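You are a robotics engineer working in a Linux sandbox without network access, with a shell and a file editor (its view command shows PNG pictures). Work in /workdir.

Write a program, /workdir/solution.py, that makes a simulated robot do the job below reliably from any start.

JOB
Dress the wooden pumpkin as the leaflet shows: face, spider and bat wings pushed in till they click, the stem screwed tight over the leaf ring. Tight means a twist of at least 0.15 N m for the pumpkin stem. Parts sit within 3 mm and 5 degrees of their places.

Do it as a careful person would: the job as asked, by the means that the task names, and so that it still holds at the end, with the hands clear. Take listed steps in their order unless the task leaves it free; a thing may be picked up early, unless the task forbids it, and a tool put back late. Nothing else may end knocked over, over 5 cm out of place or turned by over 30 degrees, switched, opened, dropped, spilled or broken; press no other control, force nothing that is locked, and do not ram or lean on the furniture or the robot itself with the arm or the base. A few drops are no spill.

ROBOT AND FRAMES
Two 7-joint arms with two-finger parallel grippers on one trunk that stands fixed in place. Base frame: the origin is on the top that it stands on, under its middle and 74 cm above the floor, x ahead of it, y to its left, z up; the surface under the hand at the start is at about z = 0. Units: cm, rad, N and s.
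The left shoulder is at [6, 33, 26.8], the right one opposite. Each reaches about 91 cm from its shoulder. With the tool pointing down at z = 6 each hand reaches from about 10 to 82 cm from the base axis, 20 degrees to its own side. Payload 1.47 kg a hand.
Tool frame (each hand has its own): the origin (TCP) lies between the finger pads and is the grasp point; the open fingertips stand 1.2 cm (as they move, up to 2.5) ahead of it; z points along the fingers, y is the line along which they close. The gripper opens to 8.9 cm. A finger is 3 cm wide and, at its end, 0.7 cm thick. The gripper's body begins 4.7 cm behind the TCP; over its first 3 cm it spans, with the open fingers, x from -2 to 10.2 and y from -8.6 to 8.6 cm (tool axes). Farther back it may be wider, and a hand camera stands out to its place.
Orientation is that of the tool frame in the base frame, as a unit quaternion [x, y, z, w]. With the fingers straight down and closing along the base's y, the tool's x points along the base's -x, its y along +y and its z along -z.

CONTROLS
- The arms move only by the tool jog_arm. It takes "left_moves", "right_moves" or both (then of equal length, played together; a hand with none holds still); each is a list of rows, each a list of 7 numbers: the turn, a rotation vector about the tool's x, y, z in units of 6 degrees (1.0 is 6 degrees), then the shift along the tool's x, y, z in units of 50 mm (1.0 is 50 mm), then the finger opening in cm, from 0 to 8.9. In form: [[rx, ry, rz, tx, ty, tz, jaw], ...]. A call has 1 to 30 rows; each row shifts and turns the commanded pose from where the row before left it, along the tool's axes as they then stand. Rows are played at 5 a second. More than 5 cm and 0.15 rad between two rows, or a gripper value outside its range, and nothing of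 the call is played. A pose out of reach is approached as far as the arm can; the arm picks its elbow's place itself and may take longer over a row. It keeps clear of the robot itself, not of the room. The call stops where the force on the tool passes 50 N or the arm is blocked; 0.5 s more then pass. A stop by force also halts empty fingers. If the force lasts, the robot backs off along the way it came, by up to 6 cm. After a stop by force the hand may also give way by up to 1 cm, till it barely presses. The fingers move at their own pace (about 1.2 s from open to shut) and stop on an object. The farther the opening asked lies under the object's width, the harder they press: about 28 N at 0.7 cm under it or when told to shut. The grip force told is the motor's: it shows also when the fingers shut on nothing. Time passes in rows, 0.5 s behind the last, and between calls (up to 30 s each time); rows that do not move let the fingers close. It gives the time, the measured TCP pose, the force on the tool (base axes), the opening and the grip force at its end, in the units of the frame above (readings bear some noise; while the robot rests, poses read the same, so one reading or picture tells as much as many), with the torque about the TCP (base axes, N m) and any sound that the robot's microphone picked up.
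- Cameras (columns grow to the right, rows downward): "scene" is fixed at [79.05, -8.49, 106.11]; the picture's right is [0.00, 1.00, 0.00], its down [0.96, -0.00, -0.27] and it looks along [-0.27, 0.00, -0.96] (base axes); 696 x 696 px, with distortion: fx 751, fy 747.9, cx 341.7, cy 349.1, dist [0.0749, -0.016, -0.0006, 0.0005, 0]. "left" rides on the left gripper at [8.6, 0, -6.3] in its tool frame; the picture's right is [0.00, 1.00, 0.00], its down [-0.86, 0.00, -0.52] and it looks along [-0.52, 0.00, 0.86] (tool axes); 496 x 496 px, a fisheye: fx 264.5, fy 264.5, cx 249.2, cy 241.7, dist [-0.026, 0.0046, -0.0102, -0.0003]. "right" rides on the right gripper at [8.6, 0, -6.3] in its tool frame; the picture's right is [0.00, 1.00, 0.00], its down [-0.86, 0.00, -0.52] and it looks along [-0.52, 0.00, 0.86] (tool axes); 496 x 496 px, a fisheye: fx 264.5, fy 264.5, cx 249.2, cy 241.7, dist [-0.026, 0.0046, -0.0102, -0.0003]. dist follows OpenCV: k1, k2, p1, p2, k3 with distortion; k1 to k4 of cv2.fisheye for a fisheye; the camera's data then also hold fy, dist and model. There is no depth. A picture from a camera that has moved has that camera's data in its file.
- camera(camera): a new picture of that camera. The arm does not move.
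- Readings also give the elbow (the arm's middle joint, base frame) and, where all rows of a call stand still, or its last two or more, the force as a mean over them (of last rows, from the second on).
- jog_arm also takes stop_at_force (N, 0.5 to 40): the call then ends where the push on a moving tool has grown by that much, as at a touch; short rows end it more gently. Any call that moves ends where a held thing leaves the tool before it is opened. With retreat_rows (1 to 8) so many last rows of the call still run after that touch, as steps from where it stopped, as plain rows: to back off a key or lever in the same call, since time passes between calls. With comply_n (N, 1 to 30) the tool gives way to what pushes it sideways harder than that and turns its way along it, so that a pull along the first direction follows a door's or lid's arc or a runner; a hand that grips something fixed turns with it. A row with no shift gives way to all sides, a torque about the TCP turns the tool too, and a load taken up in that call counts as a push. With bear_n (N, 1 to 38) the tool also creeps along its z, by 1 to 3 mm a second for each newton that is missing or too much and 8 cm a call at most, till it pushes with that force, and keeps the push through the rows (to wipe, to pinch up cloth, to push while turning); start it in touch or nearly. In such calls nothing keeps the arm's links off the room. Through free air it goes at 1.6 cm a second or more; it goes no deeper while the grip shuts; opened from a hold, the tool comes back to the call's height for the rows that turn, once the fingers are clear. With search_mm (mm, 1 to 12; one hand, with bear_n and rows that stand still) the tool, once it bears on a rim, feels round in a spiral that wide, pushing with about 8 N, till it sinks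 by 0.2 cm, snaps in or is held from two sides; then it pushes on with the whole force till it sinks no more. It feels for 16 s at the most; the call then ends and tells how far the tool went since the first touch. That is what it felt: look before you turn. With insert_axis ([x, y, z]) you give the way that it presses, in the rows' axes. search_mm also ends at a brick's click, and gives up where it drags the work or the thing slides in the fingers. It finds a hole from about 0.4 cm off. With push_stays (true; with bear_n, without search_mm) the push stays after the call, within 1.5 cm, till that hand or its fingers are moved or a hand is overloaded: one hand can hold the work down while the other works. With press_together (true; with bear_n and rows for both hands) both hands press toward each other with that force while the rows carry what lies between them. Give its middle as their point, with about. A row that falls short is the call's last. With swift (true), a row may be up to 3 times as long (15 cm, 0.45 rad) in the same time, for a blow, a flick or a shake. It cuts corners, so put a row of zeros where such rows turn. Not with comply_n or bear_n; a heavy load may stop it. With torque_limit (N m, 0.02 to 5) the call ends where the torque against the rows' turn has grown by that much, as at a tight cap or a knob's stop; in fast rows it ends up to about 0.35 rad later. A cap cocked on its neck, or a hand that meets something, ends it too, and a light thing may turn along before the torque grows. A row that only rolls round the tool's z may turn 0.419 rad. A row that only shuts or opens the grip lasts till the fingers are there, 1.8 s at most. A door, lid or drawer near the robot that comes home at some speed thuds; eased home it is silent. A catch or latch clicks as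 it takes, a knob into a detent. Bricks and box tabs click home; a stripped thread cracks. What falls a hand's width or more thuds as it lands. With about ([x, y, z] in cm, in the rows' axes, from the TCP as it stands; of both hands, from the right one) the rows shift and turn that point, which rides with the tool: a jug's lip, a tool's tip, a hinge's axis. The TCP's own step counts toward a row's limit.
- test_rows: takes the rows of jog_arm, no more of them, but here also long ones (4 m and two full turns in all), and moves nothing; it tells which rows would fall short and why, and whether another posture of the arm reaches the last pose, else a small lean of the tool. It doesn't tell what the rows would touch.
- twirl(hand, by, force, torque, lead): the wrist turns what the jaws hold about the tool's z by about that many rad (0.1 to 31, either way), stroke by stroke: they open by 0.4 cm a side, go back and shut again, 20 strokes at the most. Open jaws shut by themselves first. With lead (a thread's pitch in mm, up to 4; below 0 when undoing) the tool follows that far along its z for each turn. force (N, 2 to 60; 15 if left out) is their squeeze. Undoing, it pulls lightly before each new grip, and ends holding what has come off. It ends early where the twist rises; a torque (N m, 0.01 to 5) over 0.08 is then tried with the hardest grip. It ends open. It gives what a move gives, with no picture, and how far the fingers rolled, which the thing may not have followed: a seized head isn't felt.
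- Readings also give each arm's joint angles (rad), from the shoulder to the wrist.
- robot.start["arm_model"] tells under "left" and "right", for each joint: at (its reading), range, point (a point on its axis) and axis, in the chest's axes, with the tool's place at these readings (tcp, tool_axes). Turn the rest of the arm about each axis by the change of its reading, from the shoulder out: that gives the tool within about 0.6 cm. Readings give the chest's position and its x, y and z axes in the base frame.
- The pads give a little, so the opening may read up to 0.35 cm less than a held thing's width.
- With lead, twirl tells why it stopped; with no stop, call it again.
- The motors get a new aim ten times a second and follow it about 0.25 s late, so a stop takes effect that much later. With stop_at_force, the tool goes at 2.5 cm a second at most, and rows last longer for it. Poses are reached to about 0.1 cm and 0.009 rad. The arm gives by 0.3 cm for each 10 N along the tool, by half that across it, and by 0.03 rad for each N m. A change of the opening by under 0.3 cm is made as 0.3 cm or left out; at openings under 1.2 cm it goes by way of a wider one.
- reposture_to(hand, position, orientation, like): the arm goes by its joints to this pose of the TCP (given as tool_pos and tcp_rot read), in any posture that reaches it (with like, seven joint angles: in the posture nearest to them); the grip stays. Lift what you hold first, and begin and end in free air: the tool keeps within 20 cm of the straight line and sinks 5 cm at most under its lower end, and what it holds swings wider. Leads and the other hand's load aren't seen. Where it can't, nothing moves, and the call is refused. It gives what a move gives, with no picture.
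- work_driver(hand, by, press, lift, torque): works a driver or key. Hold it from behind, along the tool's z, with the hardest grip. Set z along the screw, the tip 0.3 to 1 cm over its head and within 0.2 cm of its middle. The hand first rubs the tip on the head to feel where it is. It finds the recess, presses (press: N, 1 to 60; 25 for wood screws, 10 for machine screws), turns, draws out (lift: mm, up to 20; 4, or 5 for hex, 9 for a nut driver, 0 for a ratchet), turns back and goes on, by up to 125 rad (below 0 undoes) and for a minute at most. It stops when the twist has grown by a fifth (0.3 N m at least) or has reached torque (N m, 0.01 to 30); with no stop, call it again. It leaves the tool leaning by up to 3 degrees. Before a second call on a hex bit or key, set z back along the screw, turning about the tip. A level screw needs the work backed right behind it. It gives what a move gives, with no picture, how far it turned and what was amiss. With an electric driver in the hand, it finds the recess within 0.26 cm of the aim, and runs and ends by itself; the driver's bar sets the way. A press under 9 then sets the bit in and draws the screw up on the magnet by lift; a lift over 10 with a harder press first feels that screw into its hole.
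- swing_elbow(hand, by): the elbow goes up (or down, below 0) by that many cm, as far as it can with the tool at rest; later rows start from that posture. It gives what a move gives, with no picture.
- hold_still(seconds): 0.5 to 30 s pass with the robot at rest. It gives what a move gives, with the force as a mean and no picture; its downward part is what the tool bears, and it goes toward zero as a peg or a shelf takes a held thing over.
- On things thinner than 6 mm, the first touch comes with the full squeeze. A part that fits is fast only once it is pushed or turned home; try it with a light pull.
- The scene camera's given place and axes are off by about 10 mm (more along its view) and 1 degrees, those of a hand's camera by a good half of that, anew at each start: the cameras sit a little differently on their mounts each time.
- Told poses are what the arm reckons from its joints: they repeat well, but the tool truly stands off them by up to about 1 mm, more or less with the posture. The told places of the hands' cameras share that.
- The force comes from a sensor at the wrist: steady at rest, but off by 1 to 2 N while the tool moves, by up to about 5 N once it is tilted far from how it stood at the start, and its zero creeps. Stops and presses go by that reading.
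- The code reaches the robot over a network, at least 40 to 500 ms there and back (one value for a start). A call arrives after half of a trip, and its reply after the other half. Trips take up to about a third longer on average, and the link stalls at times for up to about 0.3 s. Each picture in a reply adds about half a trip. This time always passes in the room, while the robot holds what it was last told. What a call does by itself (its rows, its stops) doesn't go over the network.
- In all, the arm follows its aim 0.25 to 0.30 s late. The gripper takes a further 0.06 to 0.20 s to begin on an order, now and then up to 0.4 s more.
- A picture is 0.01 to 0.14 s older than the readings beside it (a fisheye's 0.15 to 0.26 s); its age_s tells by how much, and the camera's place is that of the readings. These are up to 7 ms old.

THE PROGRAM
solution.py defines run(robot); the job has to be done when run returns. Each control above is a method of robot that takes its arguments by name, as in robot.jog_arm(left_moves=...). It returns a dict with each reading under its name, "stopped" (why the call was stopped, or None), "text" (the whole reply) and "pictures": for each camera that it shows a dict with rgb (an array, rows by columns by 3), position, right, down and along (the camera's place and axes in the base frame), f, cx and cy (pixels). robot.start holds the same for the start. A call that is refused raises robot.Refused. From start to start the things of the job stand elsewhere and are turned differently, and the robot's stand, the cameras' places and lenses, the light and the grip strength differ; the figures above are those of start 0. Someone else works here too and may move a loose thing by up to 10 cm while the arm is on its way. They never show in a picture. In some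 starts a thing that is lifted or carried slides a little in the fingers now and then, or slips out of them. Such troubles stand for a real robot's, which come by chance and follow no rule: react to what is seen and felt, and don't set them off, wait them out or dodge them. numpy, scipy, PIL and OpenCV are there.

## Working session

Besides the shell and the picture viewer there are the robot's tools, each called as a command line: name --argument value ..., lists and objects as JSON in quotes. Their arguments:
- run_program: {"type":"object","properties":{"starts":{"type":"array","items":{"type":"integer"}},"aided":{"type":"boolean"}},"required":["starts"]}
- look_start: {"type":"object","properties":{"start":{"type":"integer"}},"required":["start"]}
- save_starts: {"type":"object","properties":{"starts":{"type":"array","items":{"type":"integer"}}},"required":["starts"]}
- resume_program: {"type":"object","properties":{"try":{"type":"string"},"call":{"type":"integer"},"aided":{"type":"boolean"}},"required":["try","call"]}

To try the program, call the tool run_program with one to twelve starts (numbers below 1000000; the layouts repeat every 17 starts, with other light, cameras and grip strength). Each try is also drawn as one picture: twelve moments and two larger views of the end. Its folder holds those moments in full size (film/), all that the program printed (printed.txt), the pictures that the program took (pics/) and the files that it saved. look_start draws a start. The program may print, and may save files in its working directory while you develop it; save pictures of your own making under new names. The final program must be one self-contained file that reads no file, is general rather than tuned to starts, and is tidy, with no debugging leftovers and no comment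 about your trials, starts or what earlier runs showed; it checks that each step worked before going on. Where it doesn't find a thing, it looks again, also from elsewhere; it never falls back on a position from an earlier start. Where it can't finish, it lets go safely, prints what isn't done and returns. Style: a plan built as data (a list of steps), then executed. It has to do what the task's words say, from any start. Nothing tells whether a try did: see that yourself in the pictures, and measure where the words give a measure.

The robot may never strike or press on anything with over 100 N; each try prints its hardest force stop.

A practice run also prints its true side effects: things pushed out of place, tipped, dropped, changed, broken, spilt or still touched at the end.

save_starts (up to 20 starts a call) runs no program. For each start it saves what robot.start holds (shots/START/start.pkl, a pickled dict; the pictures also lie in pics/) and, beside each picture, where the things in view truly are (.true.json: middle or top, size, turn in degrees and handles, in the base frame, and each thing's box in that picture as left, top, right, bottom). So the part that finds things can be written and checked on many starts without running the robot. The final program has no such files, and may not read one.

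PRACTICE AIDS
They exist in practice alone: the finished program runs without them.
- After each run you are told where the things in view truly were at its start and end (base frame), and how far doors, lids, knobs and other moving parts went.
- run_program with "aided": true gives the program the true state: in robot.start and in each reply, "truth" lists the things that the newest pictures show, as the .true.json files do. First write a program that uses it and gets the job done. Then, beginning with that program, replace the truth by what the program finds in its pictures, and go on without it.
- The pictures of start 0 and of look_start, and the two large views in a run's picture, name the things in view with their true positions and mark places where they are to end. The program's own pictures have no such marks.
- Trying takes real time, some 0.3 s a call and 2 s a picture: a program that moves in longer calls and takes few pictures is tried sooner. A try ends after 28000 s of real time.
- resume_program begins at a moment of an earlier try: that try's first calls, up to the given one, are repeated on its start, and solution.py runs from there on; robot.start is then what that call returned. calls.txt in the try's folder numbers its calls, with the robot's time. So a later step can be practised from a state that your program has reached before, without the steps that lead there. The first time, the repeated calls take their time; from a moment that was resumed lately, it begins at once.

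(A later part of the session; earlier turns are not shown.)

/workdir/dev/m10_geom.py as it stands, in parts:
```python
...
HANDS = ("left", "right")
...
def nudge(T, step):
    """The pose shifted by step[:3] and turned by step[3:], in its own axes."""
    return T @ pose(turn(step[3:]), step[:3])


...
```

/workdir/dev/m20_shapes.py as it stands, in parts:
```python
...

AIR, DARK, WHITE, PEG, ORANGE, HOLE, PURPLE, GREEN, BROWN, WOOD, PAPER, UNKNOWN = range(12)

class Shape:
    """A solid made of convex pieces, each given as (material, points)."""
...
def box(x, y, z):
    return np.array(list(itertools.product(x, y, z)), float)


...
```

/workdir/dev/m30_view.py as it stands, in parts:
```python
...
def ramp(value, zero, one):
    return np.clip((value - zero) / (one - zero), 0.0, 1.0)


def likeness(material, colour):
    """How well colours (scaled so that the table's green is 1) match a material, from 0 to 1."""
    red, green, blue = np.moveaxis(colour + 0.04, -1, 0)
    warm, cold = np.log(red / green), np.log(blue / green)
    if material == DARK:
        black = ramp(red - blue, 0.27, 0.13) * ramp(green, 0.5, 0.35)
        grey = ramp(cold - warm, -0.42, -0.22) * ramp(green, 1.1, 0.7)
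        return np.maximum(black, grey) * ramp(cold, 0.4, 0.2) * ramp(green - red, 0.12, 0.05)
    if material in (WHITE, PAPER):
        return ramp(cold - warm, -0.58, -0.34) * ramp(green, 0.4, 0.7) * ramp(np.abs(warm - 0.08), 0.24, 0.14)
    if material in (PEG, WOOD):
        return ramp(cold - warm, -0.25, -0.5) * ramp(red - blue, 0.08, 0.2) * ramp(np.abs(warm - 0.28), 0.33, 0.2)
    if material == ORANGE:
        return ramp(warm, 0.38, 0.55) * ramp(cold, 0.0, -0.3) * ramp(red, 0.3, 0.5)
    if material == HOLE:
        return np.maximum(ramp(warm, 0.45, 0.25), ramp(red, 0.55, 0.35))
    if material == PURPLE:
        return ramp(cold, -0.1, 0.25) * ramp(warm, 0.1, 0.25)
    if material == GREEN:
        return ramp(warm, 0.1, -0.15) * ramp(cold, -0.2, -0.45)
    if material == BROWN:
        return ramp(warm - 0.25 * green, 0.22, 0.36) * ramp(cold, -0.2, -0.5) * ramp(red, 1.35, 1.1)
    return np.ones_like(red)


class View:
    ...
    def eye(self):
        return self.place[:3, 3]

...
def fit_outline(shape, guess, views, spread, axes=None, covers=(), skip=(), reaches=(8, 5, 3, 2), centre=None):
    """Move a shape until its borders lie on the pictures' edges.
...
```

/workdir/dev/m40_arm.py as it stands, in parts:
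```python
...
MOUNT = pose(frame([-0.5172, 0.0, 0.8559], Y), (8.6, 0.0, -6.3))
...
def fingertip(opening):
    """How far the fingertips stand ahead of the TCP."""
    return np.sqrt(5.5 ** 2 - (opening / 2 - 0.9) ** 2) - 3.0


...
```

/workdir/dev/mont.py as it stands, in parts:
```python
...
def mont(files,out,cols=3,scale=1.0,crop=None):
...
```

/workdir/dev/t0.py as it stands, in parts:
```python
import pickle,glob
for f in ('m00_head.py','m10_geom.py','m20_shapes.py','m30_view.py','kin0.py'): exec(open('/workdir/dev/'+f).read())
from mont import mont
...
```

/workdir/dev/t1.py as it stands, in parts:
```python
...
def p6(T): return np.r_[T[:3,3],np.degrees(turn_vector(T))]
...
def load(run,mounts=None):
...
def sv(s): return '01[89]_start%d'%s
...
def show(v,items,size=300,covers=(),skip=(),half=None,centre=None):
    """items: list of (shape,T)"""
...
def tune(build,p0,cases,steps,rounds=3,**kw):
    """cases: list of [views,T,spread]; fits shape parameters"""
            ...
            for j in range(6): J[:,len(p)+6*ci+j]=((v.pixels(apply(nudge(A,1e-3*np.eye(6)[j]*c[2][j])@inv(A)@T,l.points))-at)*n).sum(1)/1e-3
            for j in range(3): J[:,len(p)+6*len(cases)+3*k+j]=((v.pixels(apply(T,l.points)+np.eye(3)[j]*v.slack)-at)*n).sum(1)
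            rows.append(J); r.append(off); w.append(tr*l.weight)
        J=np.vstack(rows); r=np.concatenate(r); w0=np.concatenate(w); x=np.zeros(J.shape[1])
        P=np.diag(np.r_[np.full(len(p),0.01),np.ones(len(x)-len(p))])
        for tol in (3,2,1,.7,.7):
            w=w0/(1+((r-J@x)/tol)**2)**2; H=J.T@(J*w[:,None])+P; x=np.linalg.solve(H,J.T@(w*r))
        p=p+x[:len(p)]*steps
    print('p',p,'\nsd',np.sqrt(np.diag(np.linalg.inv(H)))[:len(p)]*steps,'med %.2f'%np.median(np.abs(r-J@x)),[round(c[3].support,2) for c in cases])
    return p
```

```bash
cd /workdir/dev; cat a11.py; echo ------; cat cal0.py; echo -----; cat a13.py; echo ----; cat mont.py; ls ../runs; du -sh ../runs; df -h /workdir | tail -1
```

```text
from t1 import *
C=pickle.load(open('sift.pkl','rb'))
def grip(w,p=(1.55,0,.62,0,.8,1.25,1.15,4.0)):
    hx,yi,yo,dt,bx,by,bz,ln=p
    t=fingertip(w)+dt; h=w/2; P=[]
    for s in (1,-1):
        corner=[(x*(hx-.35+.35*np.cos(a)),t-.35+.35*np.sin(a)) for x in(1,-1) for a in np.linspace(0,np.pi/2,3)]+[(hx,t-ln),(-hx,t-ln)]
        P.append((DARK,[(x,s*y,z) for x,z in corner for y in (h+yi,h+yo)]))
        P.append((DARK,box((-bx,bx),(s*(h+.2),s*(h+by)),(t-4.3,t-bz))))
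    P.append((WHITE,np.vstack([box((-2,2),(-4,4),(-4.7,)),box((-2.2,2.2),(-5,5),(-5.6,))])))
    return Shape(P)
if __name__=='__main__':
    ims=[]
    for s,h in ((19,'right'),(24,'left')):
        V=[v for v in load(sv(s)) if v.cam==h]
        for v in (V[1],V[4]):
            v.place=nudge(MOUNT,C[s,h]); v.covers=[]
            ims.append(show(v,[(grip(v.opening),np.eye(4))],920,half=230,centre=np.array([0,0,-1.]))[250:750])
    mont(ims,'../v/a.png',2)
------
MOUNT=pose(frame([-0.5172,0,0.8559],Y),[8.6,0,-6.3])
def features(v):
    g=cv2.cvtColor(v.rgb,cv2.COLOR_RGB2GRAY)
    g=cv2.createCLAHE(2.0,(4,4)).apply(cv2.GaussianBlur(g,(0,0),0.6))
    yy,xx=np.mgrid[:g.shape[0],:g.shape[1]]
    m=(np.hypot(xx-v.centre[0],yy-v.centre[1])<265)&((yy<275)|((yy<420)&(np.abs(xx-v.centre[0])<70)))
    k,d=cv2.SIFT_create(1200,contrastThreshold=0.015,enable_precise_upscale=True).detectAndCompute(g,m.astype(np.uint8))
    v.feat=v.local_rays(np.array([p.pt for p in k])); v.desc=np.sqrt(d/d.sum(1,keepdims=True))
def epi(A,B,a,b):
    a=a@A[:3,:3].T;b=b@B[:3,:3].T;t=unit(B[:3,3]-A[:3,3])
    na,nb=np.cross(t,a),np.cross(t,b)
    return (na*b).sum(1)/np.sqrt((na*na).sum(1)+(nb*nb).sum(1)+1e-9)*264
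def calib(V,told,slack=1.0,verbose=True):
    for v in V:
        if not hasattr(v,'feat'): features(v)
    pairs=[]
    for i,j in itertools.combinations(range(len(V)),2):
        if np.linalg.norm(told[i][:3,3]-told[j][:3,3])<3: continue
        S=V[i].desc@V[j].desc.T; best=S.argmax(1); top=np.sort(S,1)[:,-2:]
        ok=(S.argmax(0)[best]==np.arange(len(S)))&((1-top[:,1])<0.6*(1-top[:,0]))
        a,b=V[i].feat[ok],V[j].feat[best[ok]]
        ok=np.abs(epi(told[i],told[j],a,b))<20
        if ok.sum()>8: pairs.append((i,j,a[ok],b[ok]))
    n=len(V)
    def res(x):
        P=[nudge(nudge(told[i],x[6+6*i:12+6*i]*slack*[.03,.03,.03,.001,.001,.001]),x[:6]*[.4,.4,.4,.012,.012,.012]) for i in range(n)]
        return np.concatenate([epi(P[i],P[j],a,b)/0.4 for i,j,a,b in pairs]),x
    x=np.zeros(6+6*n)
    for sc in (30,10,5,3,2,2,2):
        r=res(x)[0]; w=1/(1+(r/sc)**2)
        J=np.array([(res(x+1e-4*e)[0]-r)/1e-4 for e in np.eye(len(x))]).T
        H=J.T@(J*w[:,None]**2)+np.eye(len(x)); x=x-np.linalg.solve(H,J.T@(r*w**2)+x)
    r=res(x)[0]*0.4; sd=np.sqrt(np.diag(np.linalg.inv(H)))
    if verbose: print(len(pairs),len(r),(np.abs(r)<1).sum(),'med %.3f'%np.median(np.abs(r)),x[:3]*.4,np.degrees(x[3:6]*.012),'sd',sd[:3]*.4,'slack',(x[6:].reshape(-1,6)*slack).std(0))
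    return x[:6]*[.4,.4,.4,.012,.012,.012]
-----
from t1 import *
R=np.load('col.npy'); N=dict(enumerate('AIR DARK WHITE PEG ORANGE HOLE PURPLE GREEN BROWN WOOD PAPER UNKNOWN board finger bin'.split()))
ims=[]
for m in np.unique(R[:,2]).astype(int):
    c=R[R[:,2]==m,3:]; r,g,b=(c+.04).T; u,w=np.log(r/g),np.log(b/g)
    print('%-7s%6d'%(N[m],len(c)),' '.join('%s %.2f'%(N[k][:3],likeness(k,c).mean()) for k in (DARK,WHITE,PEG,ORANGE,HOLE,PURPLE,GREEN,BROWN)),np.percentile(g,[3,50,97]),np.percentile(u,[3,50,97]),np.percentile(w,[3,50,97]))
    two=[]
    for H in (np.histogram2d(-w,u,(130,130),[(-1,2.6),(-.8,1.4)])[0],np.histogram2d(-g,r-b,(130,130),[(-1.6,0),(-.2,1.1)])[0]):
        two.append(cv2.resize((255*np.log1p(H/H.max()*300)/np.log1p(300)).astype(np.uint8),None,fx=1.5,fy=1.5))
    im=cv2.cvtColor(np.hstack(two),cv2.COLOR_GRAY2RGB); cv2.putText(im,N[m],(5,15),0,.5,(255,255,0)); cv2.rectangle(im,(0,0),(194,194),(0,90,90));cv2.rectangle(im,(0,0),(389,194),(90,0,0)); ims.append(im)
mont(ims,'../v/a.png',4)
----
import sys
from PIL import Image
def mont(files,out,cols=3,scale=1.0,crop=None):
    ims=[Image.open(f).convert('RGB') if isinstance(f,str) else Image.fromarray(f) for f in files]
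    if crop: ims=[i.crop(crop) for i in ims]
    ims=[i.resize((int(i.width*scale),int(i.height*scale)),Image.LANCZOS) for i in ims]
    w=max(i.width for i in ims); h=max(i.height for i in ims)
    cols=min(cols,len(ims))
    M=Image.new('RGB',(w*cols,h*((len(ims)+cols-1)//cols)))
    for k,i in enumerate(ims): M.paste(i,((k%cols)*w,(k//cols)*h))
    M.save(out)
if __name__=='__main__':
    mont(sys.argv[4:],sys.argv[1],int(sys.argv[2]),float(sys.argv[3]))
002_start2
003_start2
004_start8
005_start8
006_start13
007_start0
008_start2
009_start2
010_start2
011_start2
012_start2
013_start2
014_start5
015_start5
016_start5
017_start2
018_start17
018_start18
018_start19
018_start20
018_start21
018_start22
019_start23
019_start24
019_start25
019_start26
019_start27
019_start28
019_start29
019_start30
019_start31
019_start32
019_start33
867M	../runs
/dev/vda        252G  2.3G   79G   3% /
```

```bash
cd /workdir/dev; cat > a14.py <<'E'
from t1 import *
V=load(sv(17))
print([(v.cam,getattr(v,'opening',0)) for v in V])
mont([cv2.resize(v.rgb,(496,496)) for v in V[:12]],4)
E
python a14.py
```

```text
[('scene', 0), ('left', 8.88), ('left', 8.88), ('left', 8.88), ('left', 8.88), ('right', 8.88), ('right', 8.88), ('right', 8.88), ('right', 8.88), ('left', 3.97), ('left', 3.97), ('left', 3.97), ('left', 3.97), ('right', 4.0), ('right', 4.0), ('right', 4.0), ('right', 4.0), ('right', 4.0), ('right', 4.0)]Traceback (most recent call last):
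    format = EXTENSION[ext]
             ~~~~~~~~~^^^^^
KeyError: ''

The above exception was the direct cause of the following exception:

Traceback (most recent call last):
  File "/workdir/dev/a14.py", line 4, in <module>
    mont([cv2.resize(v.rgb,(496,496)) for v in V[:12]],4)
    ~~~~^^^^^^^^^^^^^^^^^^^^^^^^^^^^^^^^^^^^^^^^^^^^^^^^^
  File "/workdir/dev/mont.py", line 11, in mont
    M.save(out)
    ~~~~~~^^^^^
ValueError: unknown file extension: 
```

```bash
cd /workdir/dev; sed -i "s/V\[:12\]\],4)/V[:12]],'..\/v\/a.png',4)/" a14.py; python a14.py
```

```text
[('scene', 0), ('left', 8.88), ('left', 8.88), ('left', 8.88), ('left', 8.88), ('right', 8.88), ('right', 8.88), ('right', 8.88), ('right', 8.88), ('left', 3.97), ('left', 3.97), ('left', 3.97), ('left', 3.97), ('right', 4.0), ('right', 4.0), ('right', 4.0), ('right', 4.0), ('right', 4.0), ('right', 4.0)]
```

View /workdir/v/a.png

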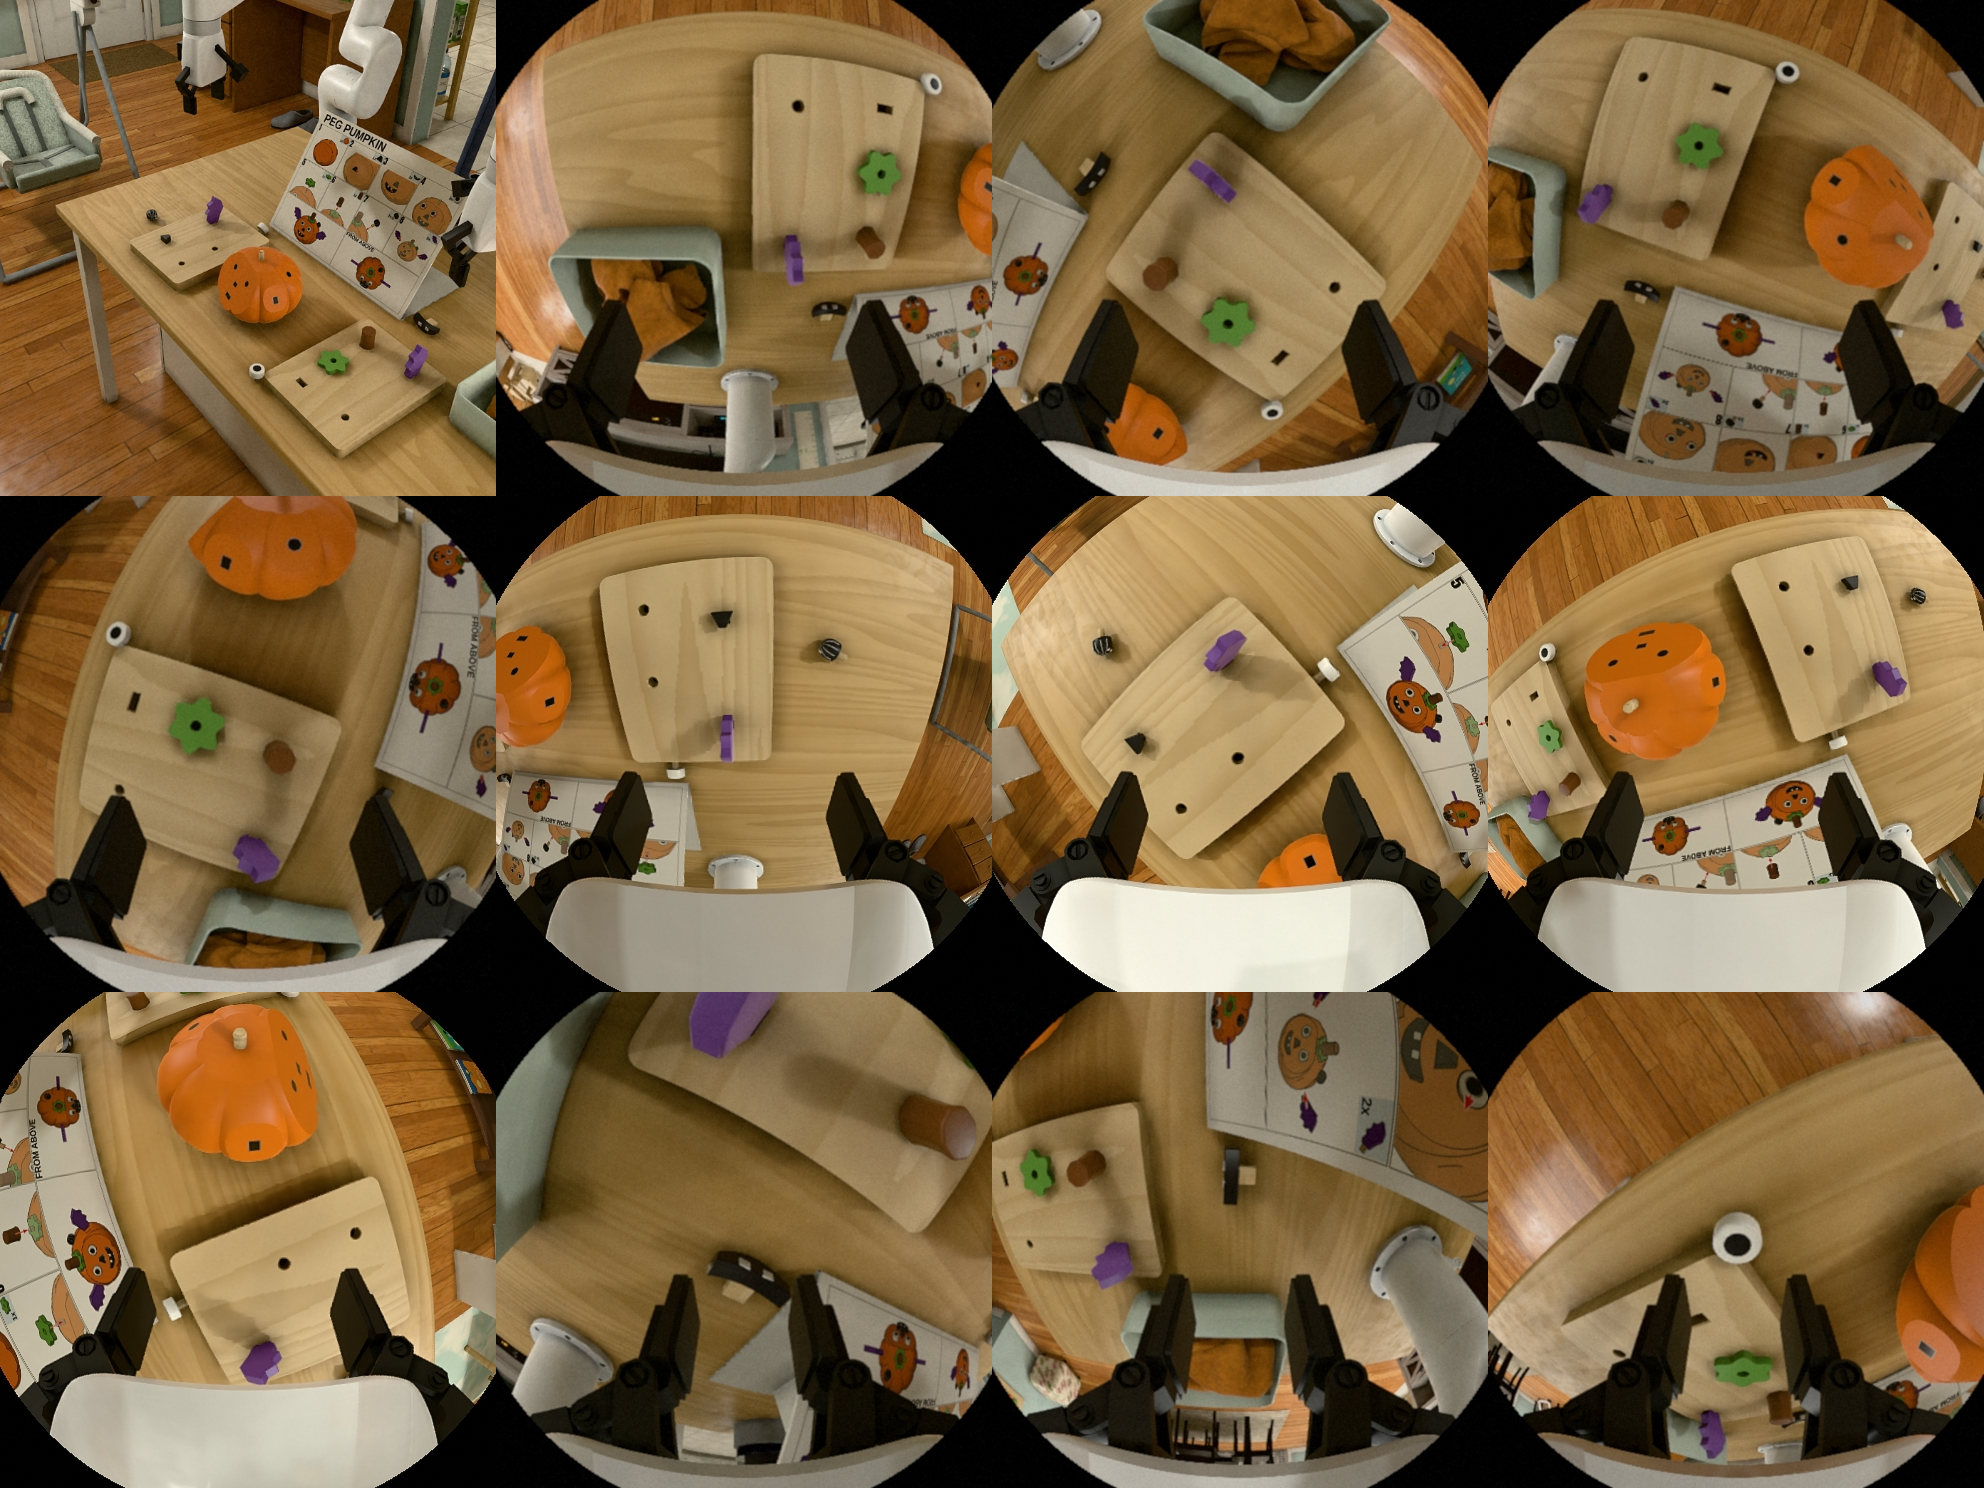

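```bash
cd /workdir/dev; python - <<'E'
import re
s=open('m30_view.py').read()
s=s.replace("black = ramp(red - blue, 0.27, 0.13) * ramp(green, 0.5, 0.35)","black = ramp(red - blue, 0.42, 0.26) * ramp(green, 0.5, 0.35)")
s=s.replace("""    if material == BROWN:""","""    if material == TEAL:
        return ramp(warm + 0.2 * cold, 0.06, -0.01) * ramp(warm, -0.25, -0.15) * ramp(cold, -1.0, -0.7) * ramp(green, 0.2, 0.3)
    if material == BROWN:""")
open('m30_view.py','w').write(s)
s=open('m20_shapes.py').read()
s=s.replace("WOOD, PAPER, UNKNOWN = range(12)","WOOD, PAPER, UNKNOWN, TEAL = range(13)")
open('m20_shapes.py','w').write(s)
E
sed -i 's/PURPLE,GREEN,BROWN))/PURPLE,GREEN,BROWN,TEAL))/' a13.py; python a13.py | cut -c1-100
cat > a15.py <<'E'
from t1 import *
C=pickle.load(open('sift.pkl','rb'))
def grip(w,p):
    hx,yi,yo,dt,bx,by,bz,r,lx,lz=p
    t=fingertip(w)+dt; h=w/2; P=[]
    for s in (1,-1):
        corner=[(x*(hx-r),t) for x in(1,-1)]+[(x*hx,z) for x in(1,-1) for z in (t-r,t-4)]
        P.append((DARK,[(x,s*y,z) for x,z in corner for y in (h+yi,h+yo)]))
        P.append((DARK,box((-bx,bx),(s*(h+.2),s*(h+by)),(t-4.3,t-bz))))
        P.append((UNKNOWN,np.vstack([box((-1.4, 1.4), (h + 0.2, h + 1.9), (t - 3.7,)), box((-1.4, 1.4), (0.5, 4.0), (-7.0,)),
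                         box((-0.8, 0.8), (min(h + 5.1, 8.7),), (-3.5 - 0.4 * h, -7.2)), box((-0.8, 0.8), (5.0,), (-8.6,))])*(1,s,1)))
    P.append((WHITE,np.vstack([box((-2,lx),(-3.5,3.5),(lz,)),box((-2.2,2.2),(-3.5,3.5),(-5.6,))])))
    P+=[(UNKNOWN,box((-2.2,2.3),(s*3.3,s*5.2),(-4.6,-7))) for s in (1,-1)]+[(UNKNOWN,box((-2.2,2.3),(-5,5),(-5.3,-11)))]
    return Shape(P)
if __name__=='__main__':
  D={}
  for s in range(17,34):
    V=load(sv(s))
    for h in HANDS:
        W=[v for v in V if v.cam==h]
        for v in W: v.place=nudge(MOUNT,C[s,h]); v.covers=[]; v.truth=None; v.last=None; v.slack=.005
        D[s,h]=W[:6]
  for w,sl in ((8.88,slice(1,3)),(4.0,slice(4,6))):
    cases=[[W[sl],np.eye(4),[.04,.04,.06,.001,.001,.001]] for W in D.values() if W[sl]]
    print([c[0][0].opening for c in cases])
    p=tune(lambda p:grip(w,p),(1.55,0,.62,0,.8,1.25,1.15,.2,2,-4.7),cases,np.array([.03]*8+[.03,.001]),reaches=(5,3,2))
    print(np.array([p6(c[3].pose) for c in cases]).std(0))
E
time python a15.py
```

```text
DARK     8124 DAR 0.95 WHI 0.08 PEG 0.49 ORA 0.00 HOL 0.99 PUR 0.00 GRE 0.01 BRO 0.30 boa 0.04 [0.11
WHITE    2268 DAR 0.02 WHI 0.89 PEG 0.23 ORA 0.00 HOL 1.00 PUR 0.00 GRE 0.00 BRO 0.00 boa 0.05 [0.64
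PEG       311 DAR 0.00 WHI 0.02 PEG 1.00 ORA 0.00 HOL 0.90 PUR 0.00 GRE 0.00 BRO 0.00 boa 0.00 [0.69
ORANGE  21193 DAR 0.00 WHI 0.00 PEG 0.01 ORA 0.99 HOL 0.00 PUR 0.00 GRE 0.00 BRO 0.23 boa 0.00 [0.41
HOLE      636 DAR 0.74 WHI 0.02 PEG 0.50 ORA 0.13 HOL 0.81 PUR 0.01 GRE 0.06 BRO 0.44 boa 0.03 [0.04
PURPLE  26534 DAR 0.03 WHI 0.01 PEG 0.00 ORA 0.00 HOL 0.08 PUR 1.00 GRE 0.00 BRO 0.00 boa 0.00 [0.15
GREEN   15087 DAR 0.00 WHI 0.00 PEG 0.00 ORA 0.00 HOL 1.00 PUR 0.00 GRE 1.00 BRO 0.00 boa 0.02 [0.59
BROWN    6766 DAR 0.00 WHI 0.01 PEG 0.26 ORA 0.95 HOL 0.03 PUR 0.00 GRE 0.00 BRO 0.97 boa 0.00 [0.28
WOOD   160518 DAR 0.00 WHI 0.01 PEG 0.98 ORA 0.05 HOL 0.68 PUR 0.00 GRE 0.00 BRO 0.08 boa 0.00 [0.42
PAPER   32564 DAR 0.04 WHI 0.66 PEG 0.32 ORA 0.13 HOL 0.82 PUR 0.02 GRE 0.01 BRO 0.12 boa 0.02 [0.26
board  112998 DAR 0.00 WHI 0.04 PEG 0.99 ORA 0.00 HOL 0.96 PUR 0.00 GRE 0.00 BRO 0.01 boa 0.00 [0.65
finger  17684 DAR 0.93 WHI 0.00 PEG 0.75 ORA 0.01 HOL 0.96 PUR 0.00 GRE 0.00 BRO 0.47 boa 0.00 [0.1 
bin     12127 DAR 0.19 WHI 0.44 PEG 0.34 ORA 0.27 HOL 0.71 PUR 0.00 GRE 0.05 BRO 0.24 boa 0.54 [0.18
[8.88, 8.88, 8.88, 8.88, 8.87, 8.87, 8.88, 8.88, 8.88, 8.88, 8.87, 8.87, 8.9, 8.9, 8.88, 8.88, 8.88, 8.88, 8.88, 8.88, 8.88, 8.88, 8.9, 8.9, 8.88, 8.88, 8.88, 8.88, 8.89, 8.89, 8.88, 8.88, 8.89, 8.89]
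p [ 1.55 -0.01  0.63 -0.24  0.79  1.29  1.1   0.17  1.84 -4.66] 
sd [0.   0.   0.   0.01 0.   0.   0.01 0.01 0.02 0.01] med 0.19 [np.float64(0.81), np.float64(0.67), np.float64(0.73), np.float64(0.86), np.float64(0.8), np.float64(0.65), np.float64(0.63), np.float64(0.6), np.float64(0.66), np.float64(0.76), np.float64(0.7), np.float64(0.94), np.float64(0.67), np.float64(0.84), np.float64(0.76), np.float64(0.82), np.float64(0.56), np.float64(0.76), np.float64(0.63), np.float64(0.9), np.float64(0.73), np.float64(0.89), np.float64(0.75), np.float64(0.76), np.float64(0.72), np.float64(0.85), np.float64(0.85), np.float64(0.9), np.float64(0.76), np.float64(0.87), np.float64(0.54), np.float64(0.71), np.float64(0.58), np.float64(0.66)]
[0.07 0.02 0.09 0.04 0.05 0.02]
[3.97, 4.0, 4.05, 3.95, 4.0, 4.03, 4.05, 4.0, 4.03, 4.0, 4.0, 4.03, 4.0, 4.0, 4.0, 4.0, 3.97, 3.97, 4.0, 3.96, 3.99, 4.05, 4.03, 3.97, 3.96, 3.96, 3.96, 3.96, 4.0, 4.0, 3.99, 3.99, 3.95, 3.99]
p [ 1.54 -0.01  0.64 -0.01  0.72  1.33  1.01  0.16  2.87 -4.81] 
sd [0.01 0.   0.   0.01 0.01 0.01 0.01 0.01 0.02 0.01] med 0.20 [np.float64(0.51), np.float64(0.67), np.float64(0.38), np.float64(0.6), np.float64(0.47), np.float64(0.63), np.float64(0.68), np.float64(0.7), np.float64(0.61), np.float64(0.65), np.float64(0.85), np.float64(0.65), np.float64(0.63), np.float64(0.75), np.float64(0.47), np.float64(0.77), np.float64(0.72), np.float64(0.53), np.float64(0.6), np.float64(0.76), np.float64(0.69), np.float64(0.83), np.float64(0.6), np.float64(0.67), np.float64(0.53), np.float64(0.71), np.float64(0.67), np.float64(0.79), np.float64(0.48), np.float64(0.67), np.float64(0.75), np.float64(0.8), np.float64(0.56), np.float64(0.76)]
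[0.08 0.02 0.14 0.02 0.04 0.02]
real	0m27.355s
user	0m27.690s
sys	0m1.013s
```

```bash
cd /workdir/dev; cat > a16.py <<'E'
from a15 import *
ims=[]
for s,h in ((19,'right'),(22,'right')):
    V=[v for v in load(sv(s)) if v.cam==h]
    for v in (V[1],V[4]):
        v.place=nudge(MOUNT,C[s,h]); v.covers=[]
        ims.append(show(v,[(grip(v.opening,(1.55,0,.63,0,.8,1.3,1.1,.16,2,-4.7)),np.eye(4))],700,half=120,centre=np.array([0,-v.opening/3,-1.3])))
mont(ims,'../v/a.png',2)
E
python a16.py
```

```text
(no output)
```

View /workdir/v/a.png

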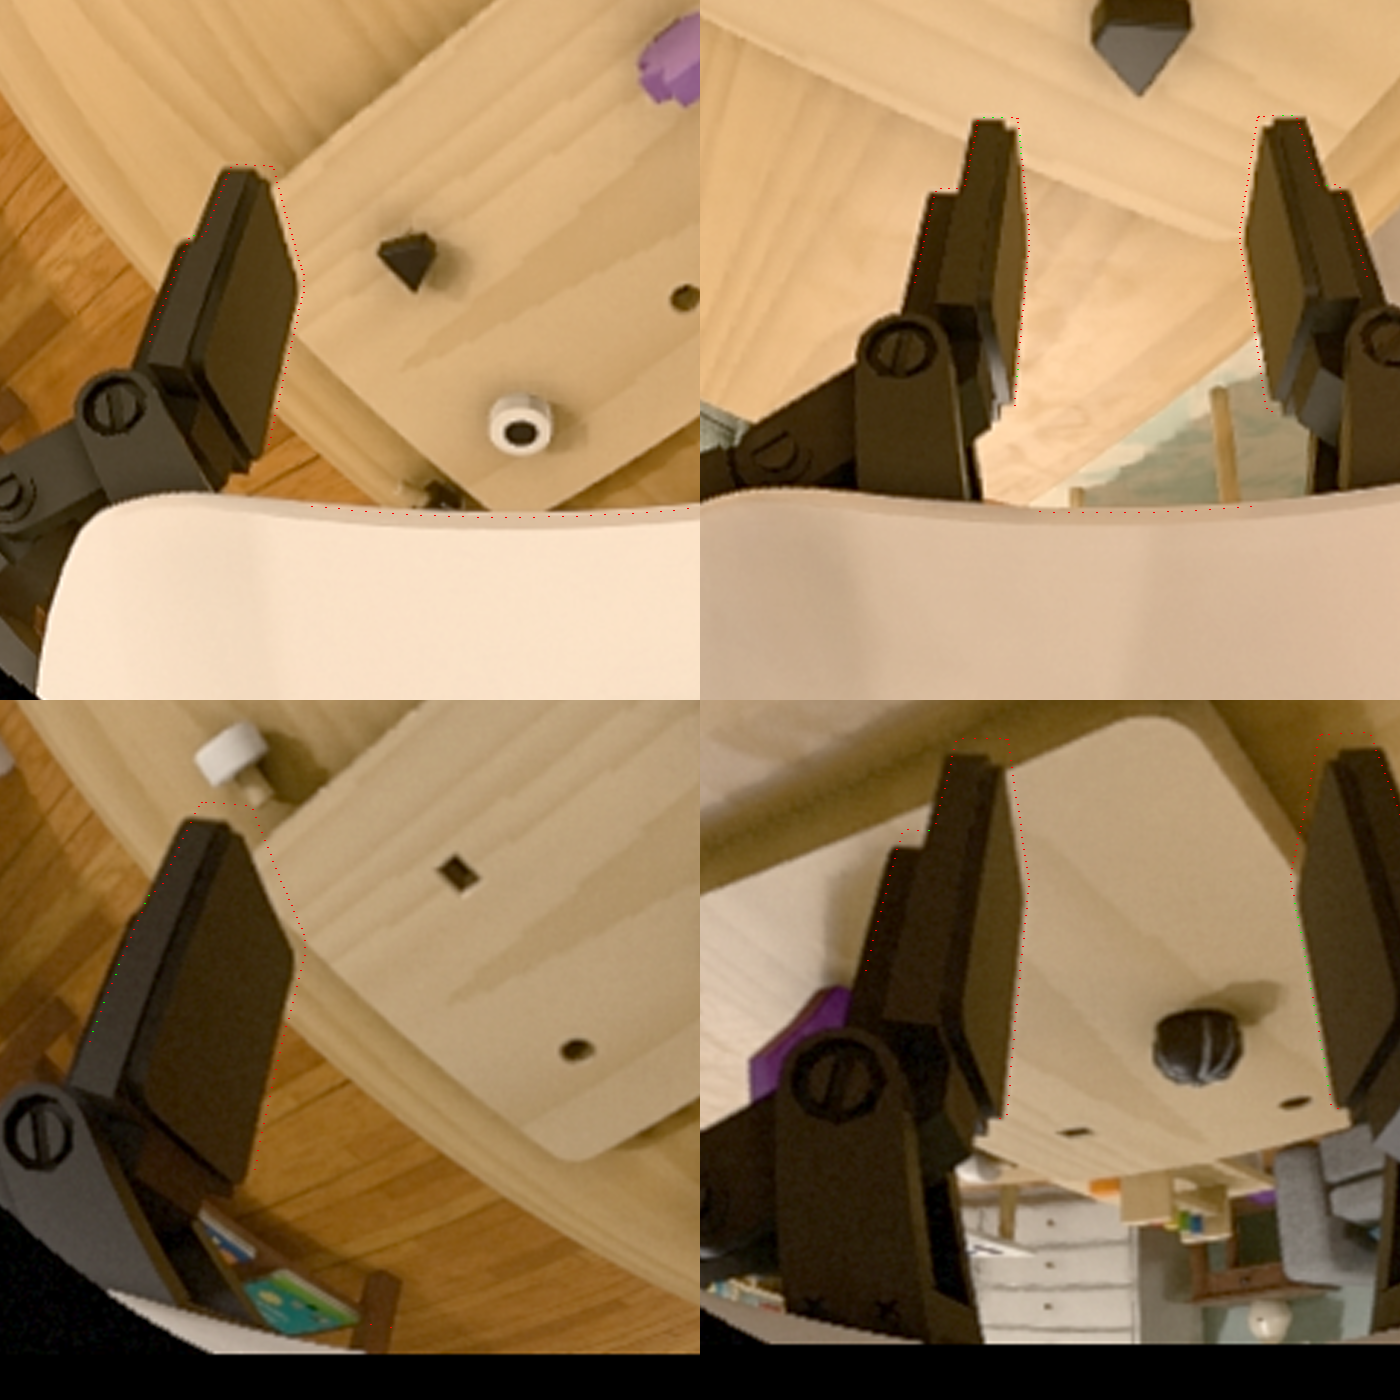

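```bash
cd /workdir/dev; cat > a15.py <<'E'
from t1 import *
C=pickle.load(open('sift.pkl','rb'))
def grip(w,p):
    hx,yi,yo,dt,bx,by,bz,r,rx,rz=p
    t=fingertip(w)+dt; h=w/2; P=[]
    def plate(hx,t,y0,y1,ln): return np.vstack([box((r-hx,hx-r),(y0,y1),(t,)),box((-hx,hx),(y0,y1),(t-r,t-ln))])
    for s in (1,-1):
        P.append((DARK,plate(hx,t,s*(h+.2),s*(h+yo),4)))
        P.append((DARK,plate(hx-rx,t-rz,s*(h+yi),s*(h+.25),3.8)))
        P.append((DARK,box((-bx,bx),(s*(h+.2),s*(h+by)),(t-4.3,t-bz))))
        P.append((UNKNOWN,np.vstack([box((-1.6, 1.6), (h - 0.02, h + 1.9), (t - 3.6,)), box((-1.4, 1.4), (0.5, 4.0), (-7.0,)),
                         box((-0.8, 0.8), (min(h + 5.1, 8.7),), (-3.5 - 0.4 * h, -7.2)), box((-0.8, 0.8), (5.0,), (-8.6,))])*(1,s,1)))
    P+=[(UNKNOWN,box((-2.2,2.3),(-5,5),(-4.6,-11)))]
    return Shape(P)
if __name__=='__main__':
  D={}
  for s in range(17,34):
    V=load(sv(s))
    for h in HANDS:
        W=[v for v in V if v.cam==h]
        for v in W: v.place=nudge(MOUNT,C[s,h]); v.covers=[]; v.truth=None; v.last=None; v.slack=.005
        D[s,h]=W[:6]
  R=[]
  for w,sl in ((8.88,slice(1,3)),(4.0,slice(4,6))):
    cases=[[W[sl],np.eye(4),[.04,.04,.1,.0007,.0007,.0007]] for W in D.values() if W[sl]]
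    p=tune(lambda p:grip(w,p),(1.55,0,.63,0,.8,1.3,1.1,.15,.1,.1),cases,np.array([.03]*7+[.0002,.03,.03]),reaches=(8,5,3,2),rounds=4)
    R.append(np.array([p6(c[3].pose) for c in cases])); print(R[-1].mean(0),R[-1].std(0))
  print((R[0]-R[1]).std(0))
E
sed -i "s/\[round(c\[3\].support,2) for c in cases\]/np.array([c[3].support for c in cases])/" t1.py; time python a15.py
```

```text
p [ 1.51 -0.01  0.72 -0.01  0.8   1.35  1.16  0.16  0.06  0.12] 
sd [0.   0.   0.   0.02 0.01 0.01 0.01 0.   0.   0.  ] med 0.11 [0.95 0.98 0.92 0.95 0.96 0.98 0.96 0.98 0.87 0.95 0.97 0.97 0.97 0.94 0.97 0.95 0.93 0.96 0.94 0.95 0.96 0.96 0.9  0.96 0.96 0.96 0.96 0.97 0.92 0.96 0.96 0.97 0.92
 0.97]
[ 0.04  0.01 -0.09 -0.   -0.    0.01] [0.07 0.02 0.11 0.03 0.01 0.03]
p [ 1.48 -0.02  0.7   0.11  0.71  1.38  1.08  0.16  0.04  0.15] 
sd [0.01 0.   0.   0.02 0.01 0.01 0.01 0.   0.01 0.01] med 0.15 [0.88 0.91 0.67 0.87 0.87 0.66 0.73 0.76 0.64 0.66 0.91 0.71 0.64 0.85 0.72 0.9  0.77 0.7  0.87 0.84 0.72 0.92 0.58 0.7  0.76 0.93 0.87 0.97 0.77 0.67 0.87 0.91 0.82
 0.78]
[ 0.09  0.01 -0.23  0.    0.01  0.  ] [0.08 0.02 0.12 0.01 0.01 0.01]
[0.03 0.   0.04 0.02 0.01 0.02]
real	0m39.142s
user	0m37.604s
sys	0m1.085s
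```

```bash
cd /workdir/dev; cat > a16.py <<'E'
from a15 import *
R=[]
for s in range(17,34):
    V=load(sv(s))
    for h in HANDS:
        W=[v for v in V if v.cam==h]
        for v in W: v.place=nudge(MOUNT,C[s,h]); v.covers=[]; v.slack=.005
        p=(1.5,0,.7,0,.78,1.35,1.15,.16,.05,.12)
        f=[fit_outline(grip(U[0].opening,p),np.eye(4),U,[.15,.15,.25,.001,.001,.001]) for U in (W[:4],W[4:5])]
        R.append([np.r_[p6(a.pose),a.support] for a in f])
R=np.array(R); print(R.mean(0),R.std(0),(R[:,0]-R[:,1]).std(0),sep='\n'); print(R[:12,:,:3].reshape(-1,6))
E
python a16.py
```

```text
[[ 0.04  0.01 -0.09 -0.   -0.    0.01  0.91]
 [ 0.06  0.01 -0.12  0.   -0.    0.    0.78]]
[[0.07 0.02 0.11 0.05 0.01 0.05 0.02]
 [0.08 0.02 0.11 0.02 0.   0.02 0.11]]
[0.02 0.   0.03 0.04 0.01 0.04 0.11]
[[ 0.01  0.03 -0.23  0.    0.03 -0.22]
 [-0.17  0.04 -0.17 -0.15  0.03 -0.18]
 [ 0.05  0.04 -0.15  0.04  0.04 -0.14]
 [ 0.05 -0.   -0.06  0.08 -0.01 -0.1 ]
 [ 0.08 -0.   -0.34  0.12 -0.   -0.39]
 [ 0.2   0.02 -0.23  0.22  0.02 -0.27]
 [ 0.01  0.    0.04 -0.    0.01  0.04]
 [ 0.02  0.01  0.14  0.06  0.01  0.08]
 [ 0.02 -0.08 -0.21  0.04 -0.08 -0.24]
 [ 0.03  0.   -0.13  0.08  0.01 -0.19]
 [ 0.03 -0.   -0.06  0.03 -0.01 -0.05]
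 [ 0.11  0.   -0.34  0.12 -0.01 -0.37]]
```

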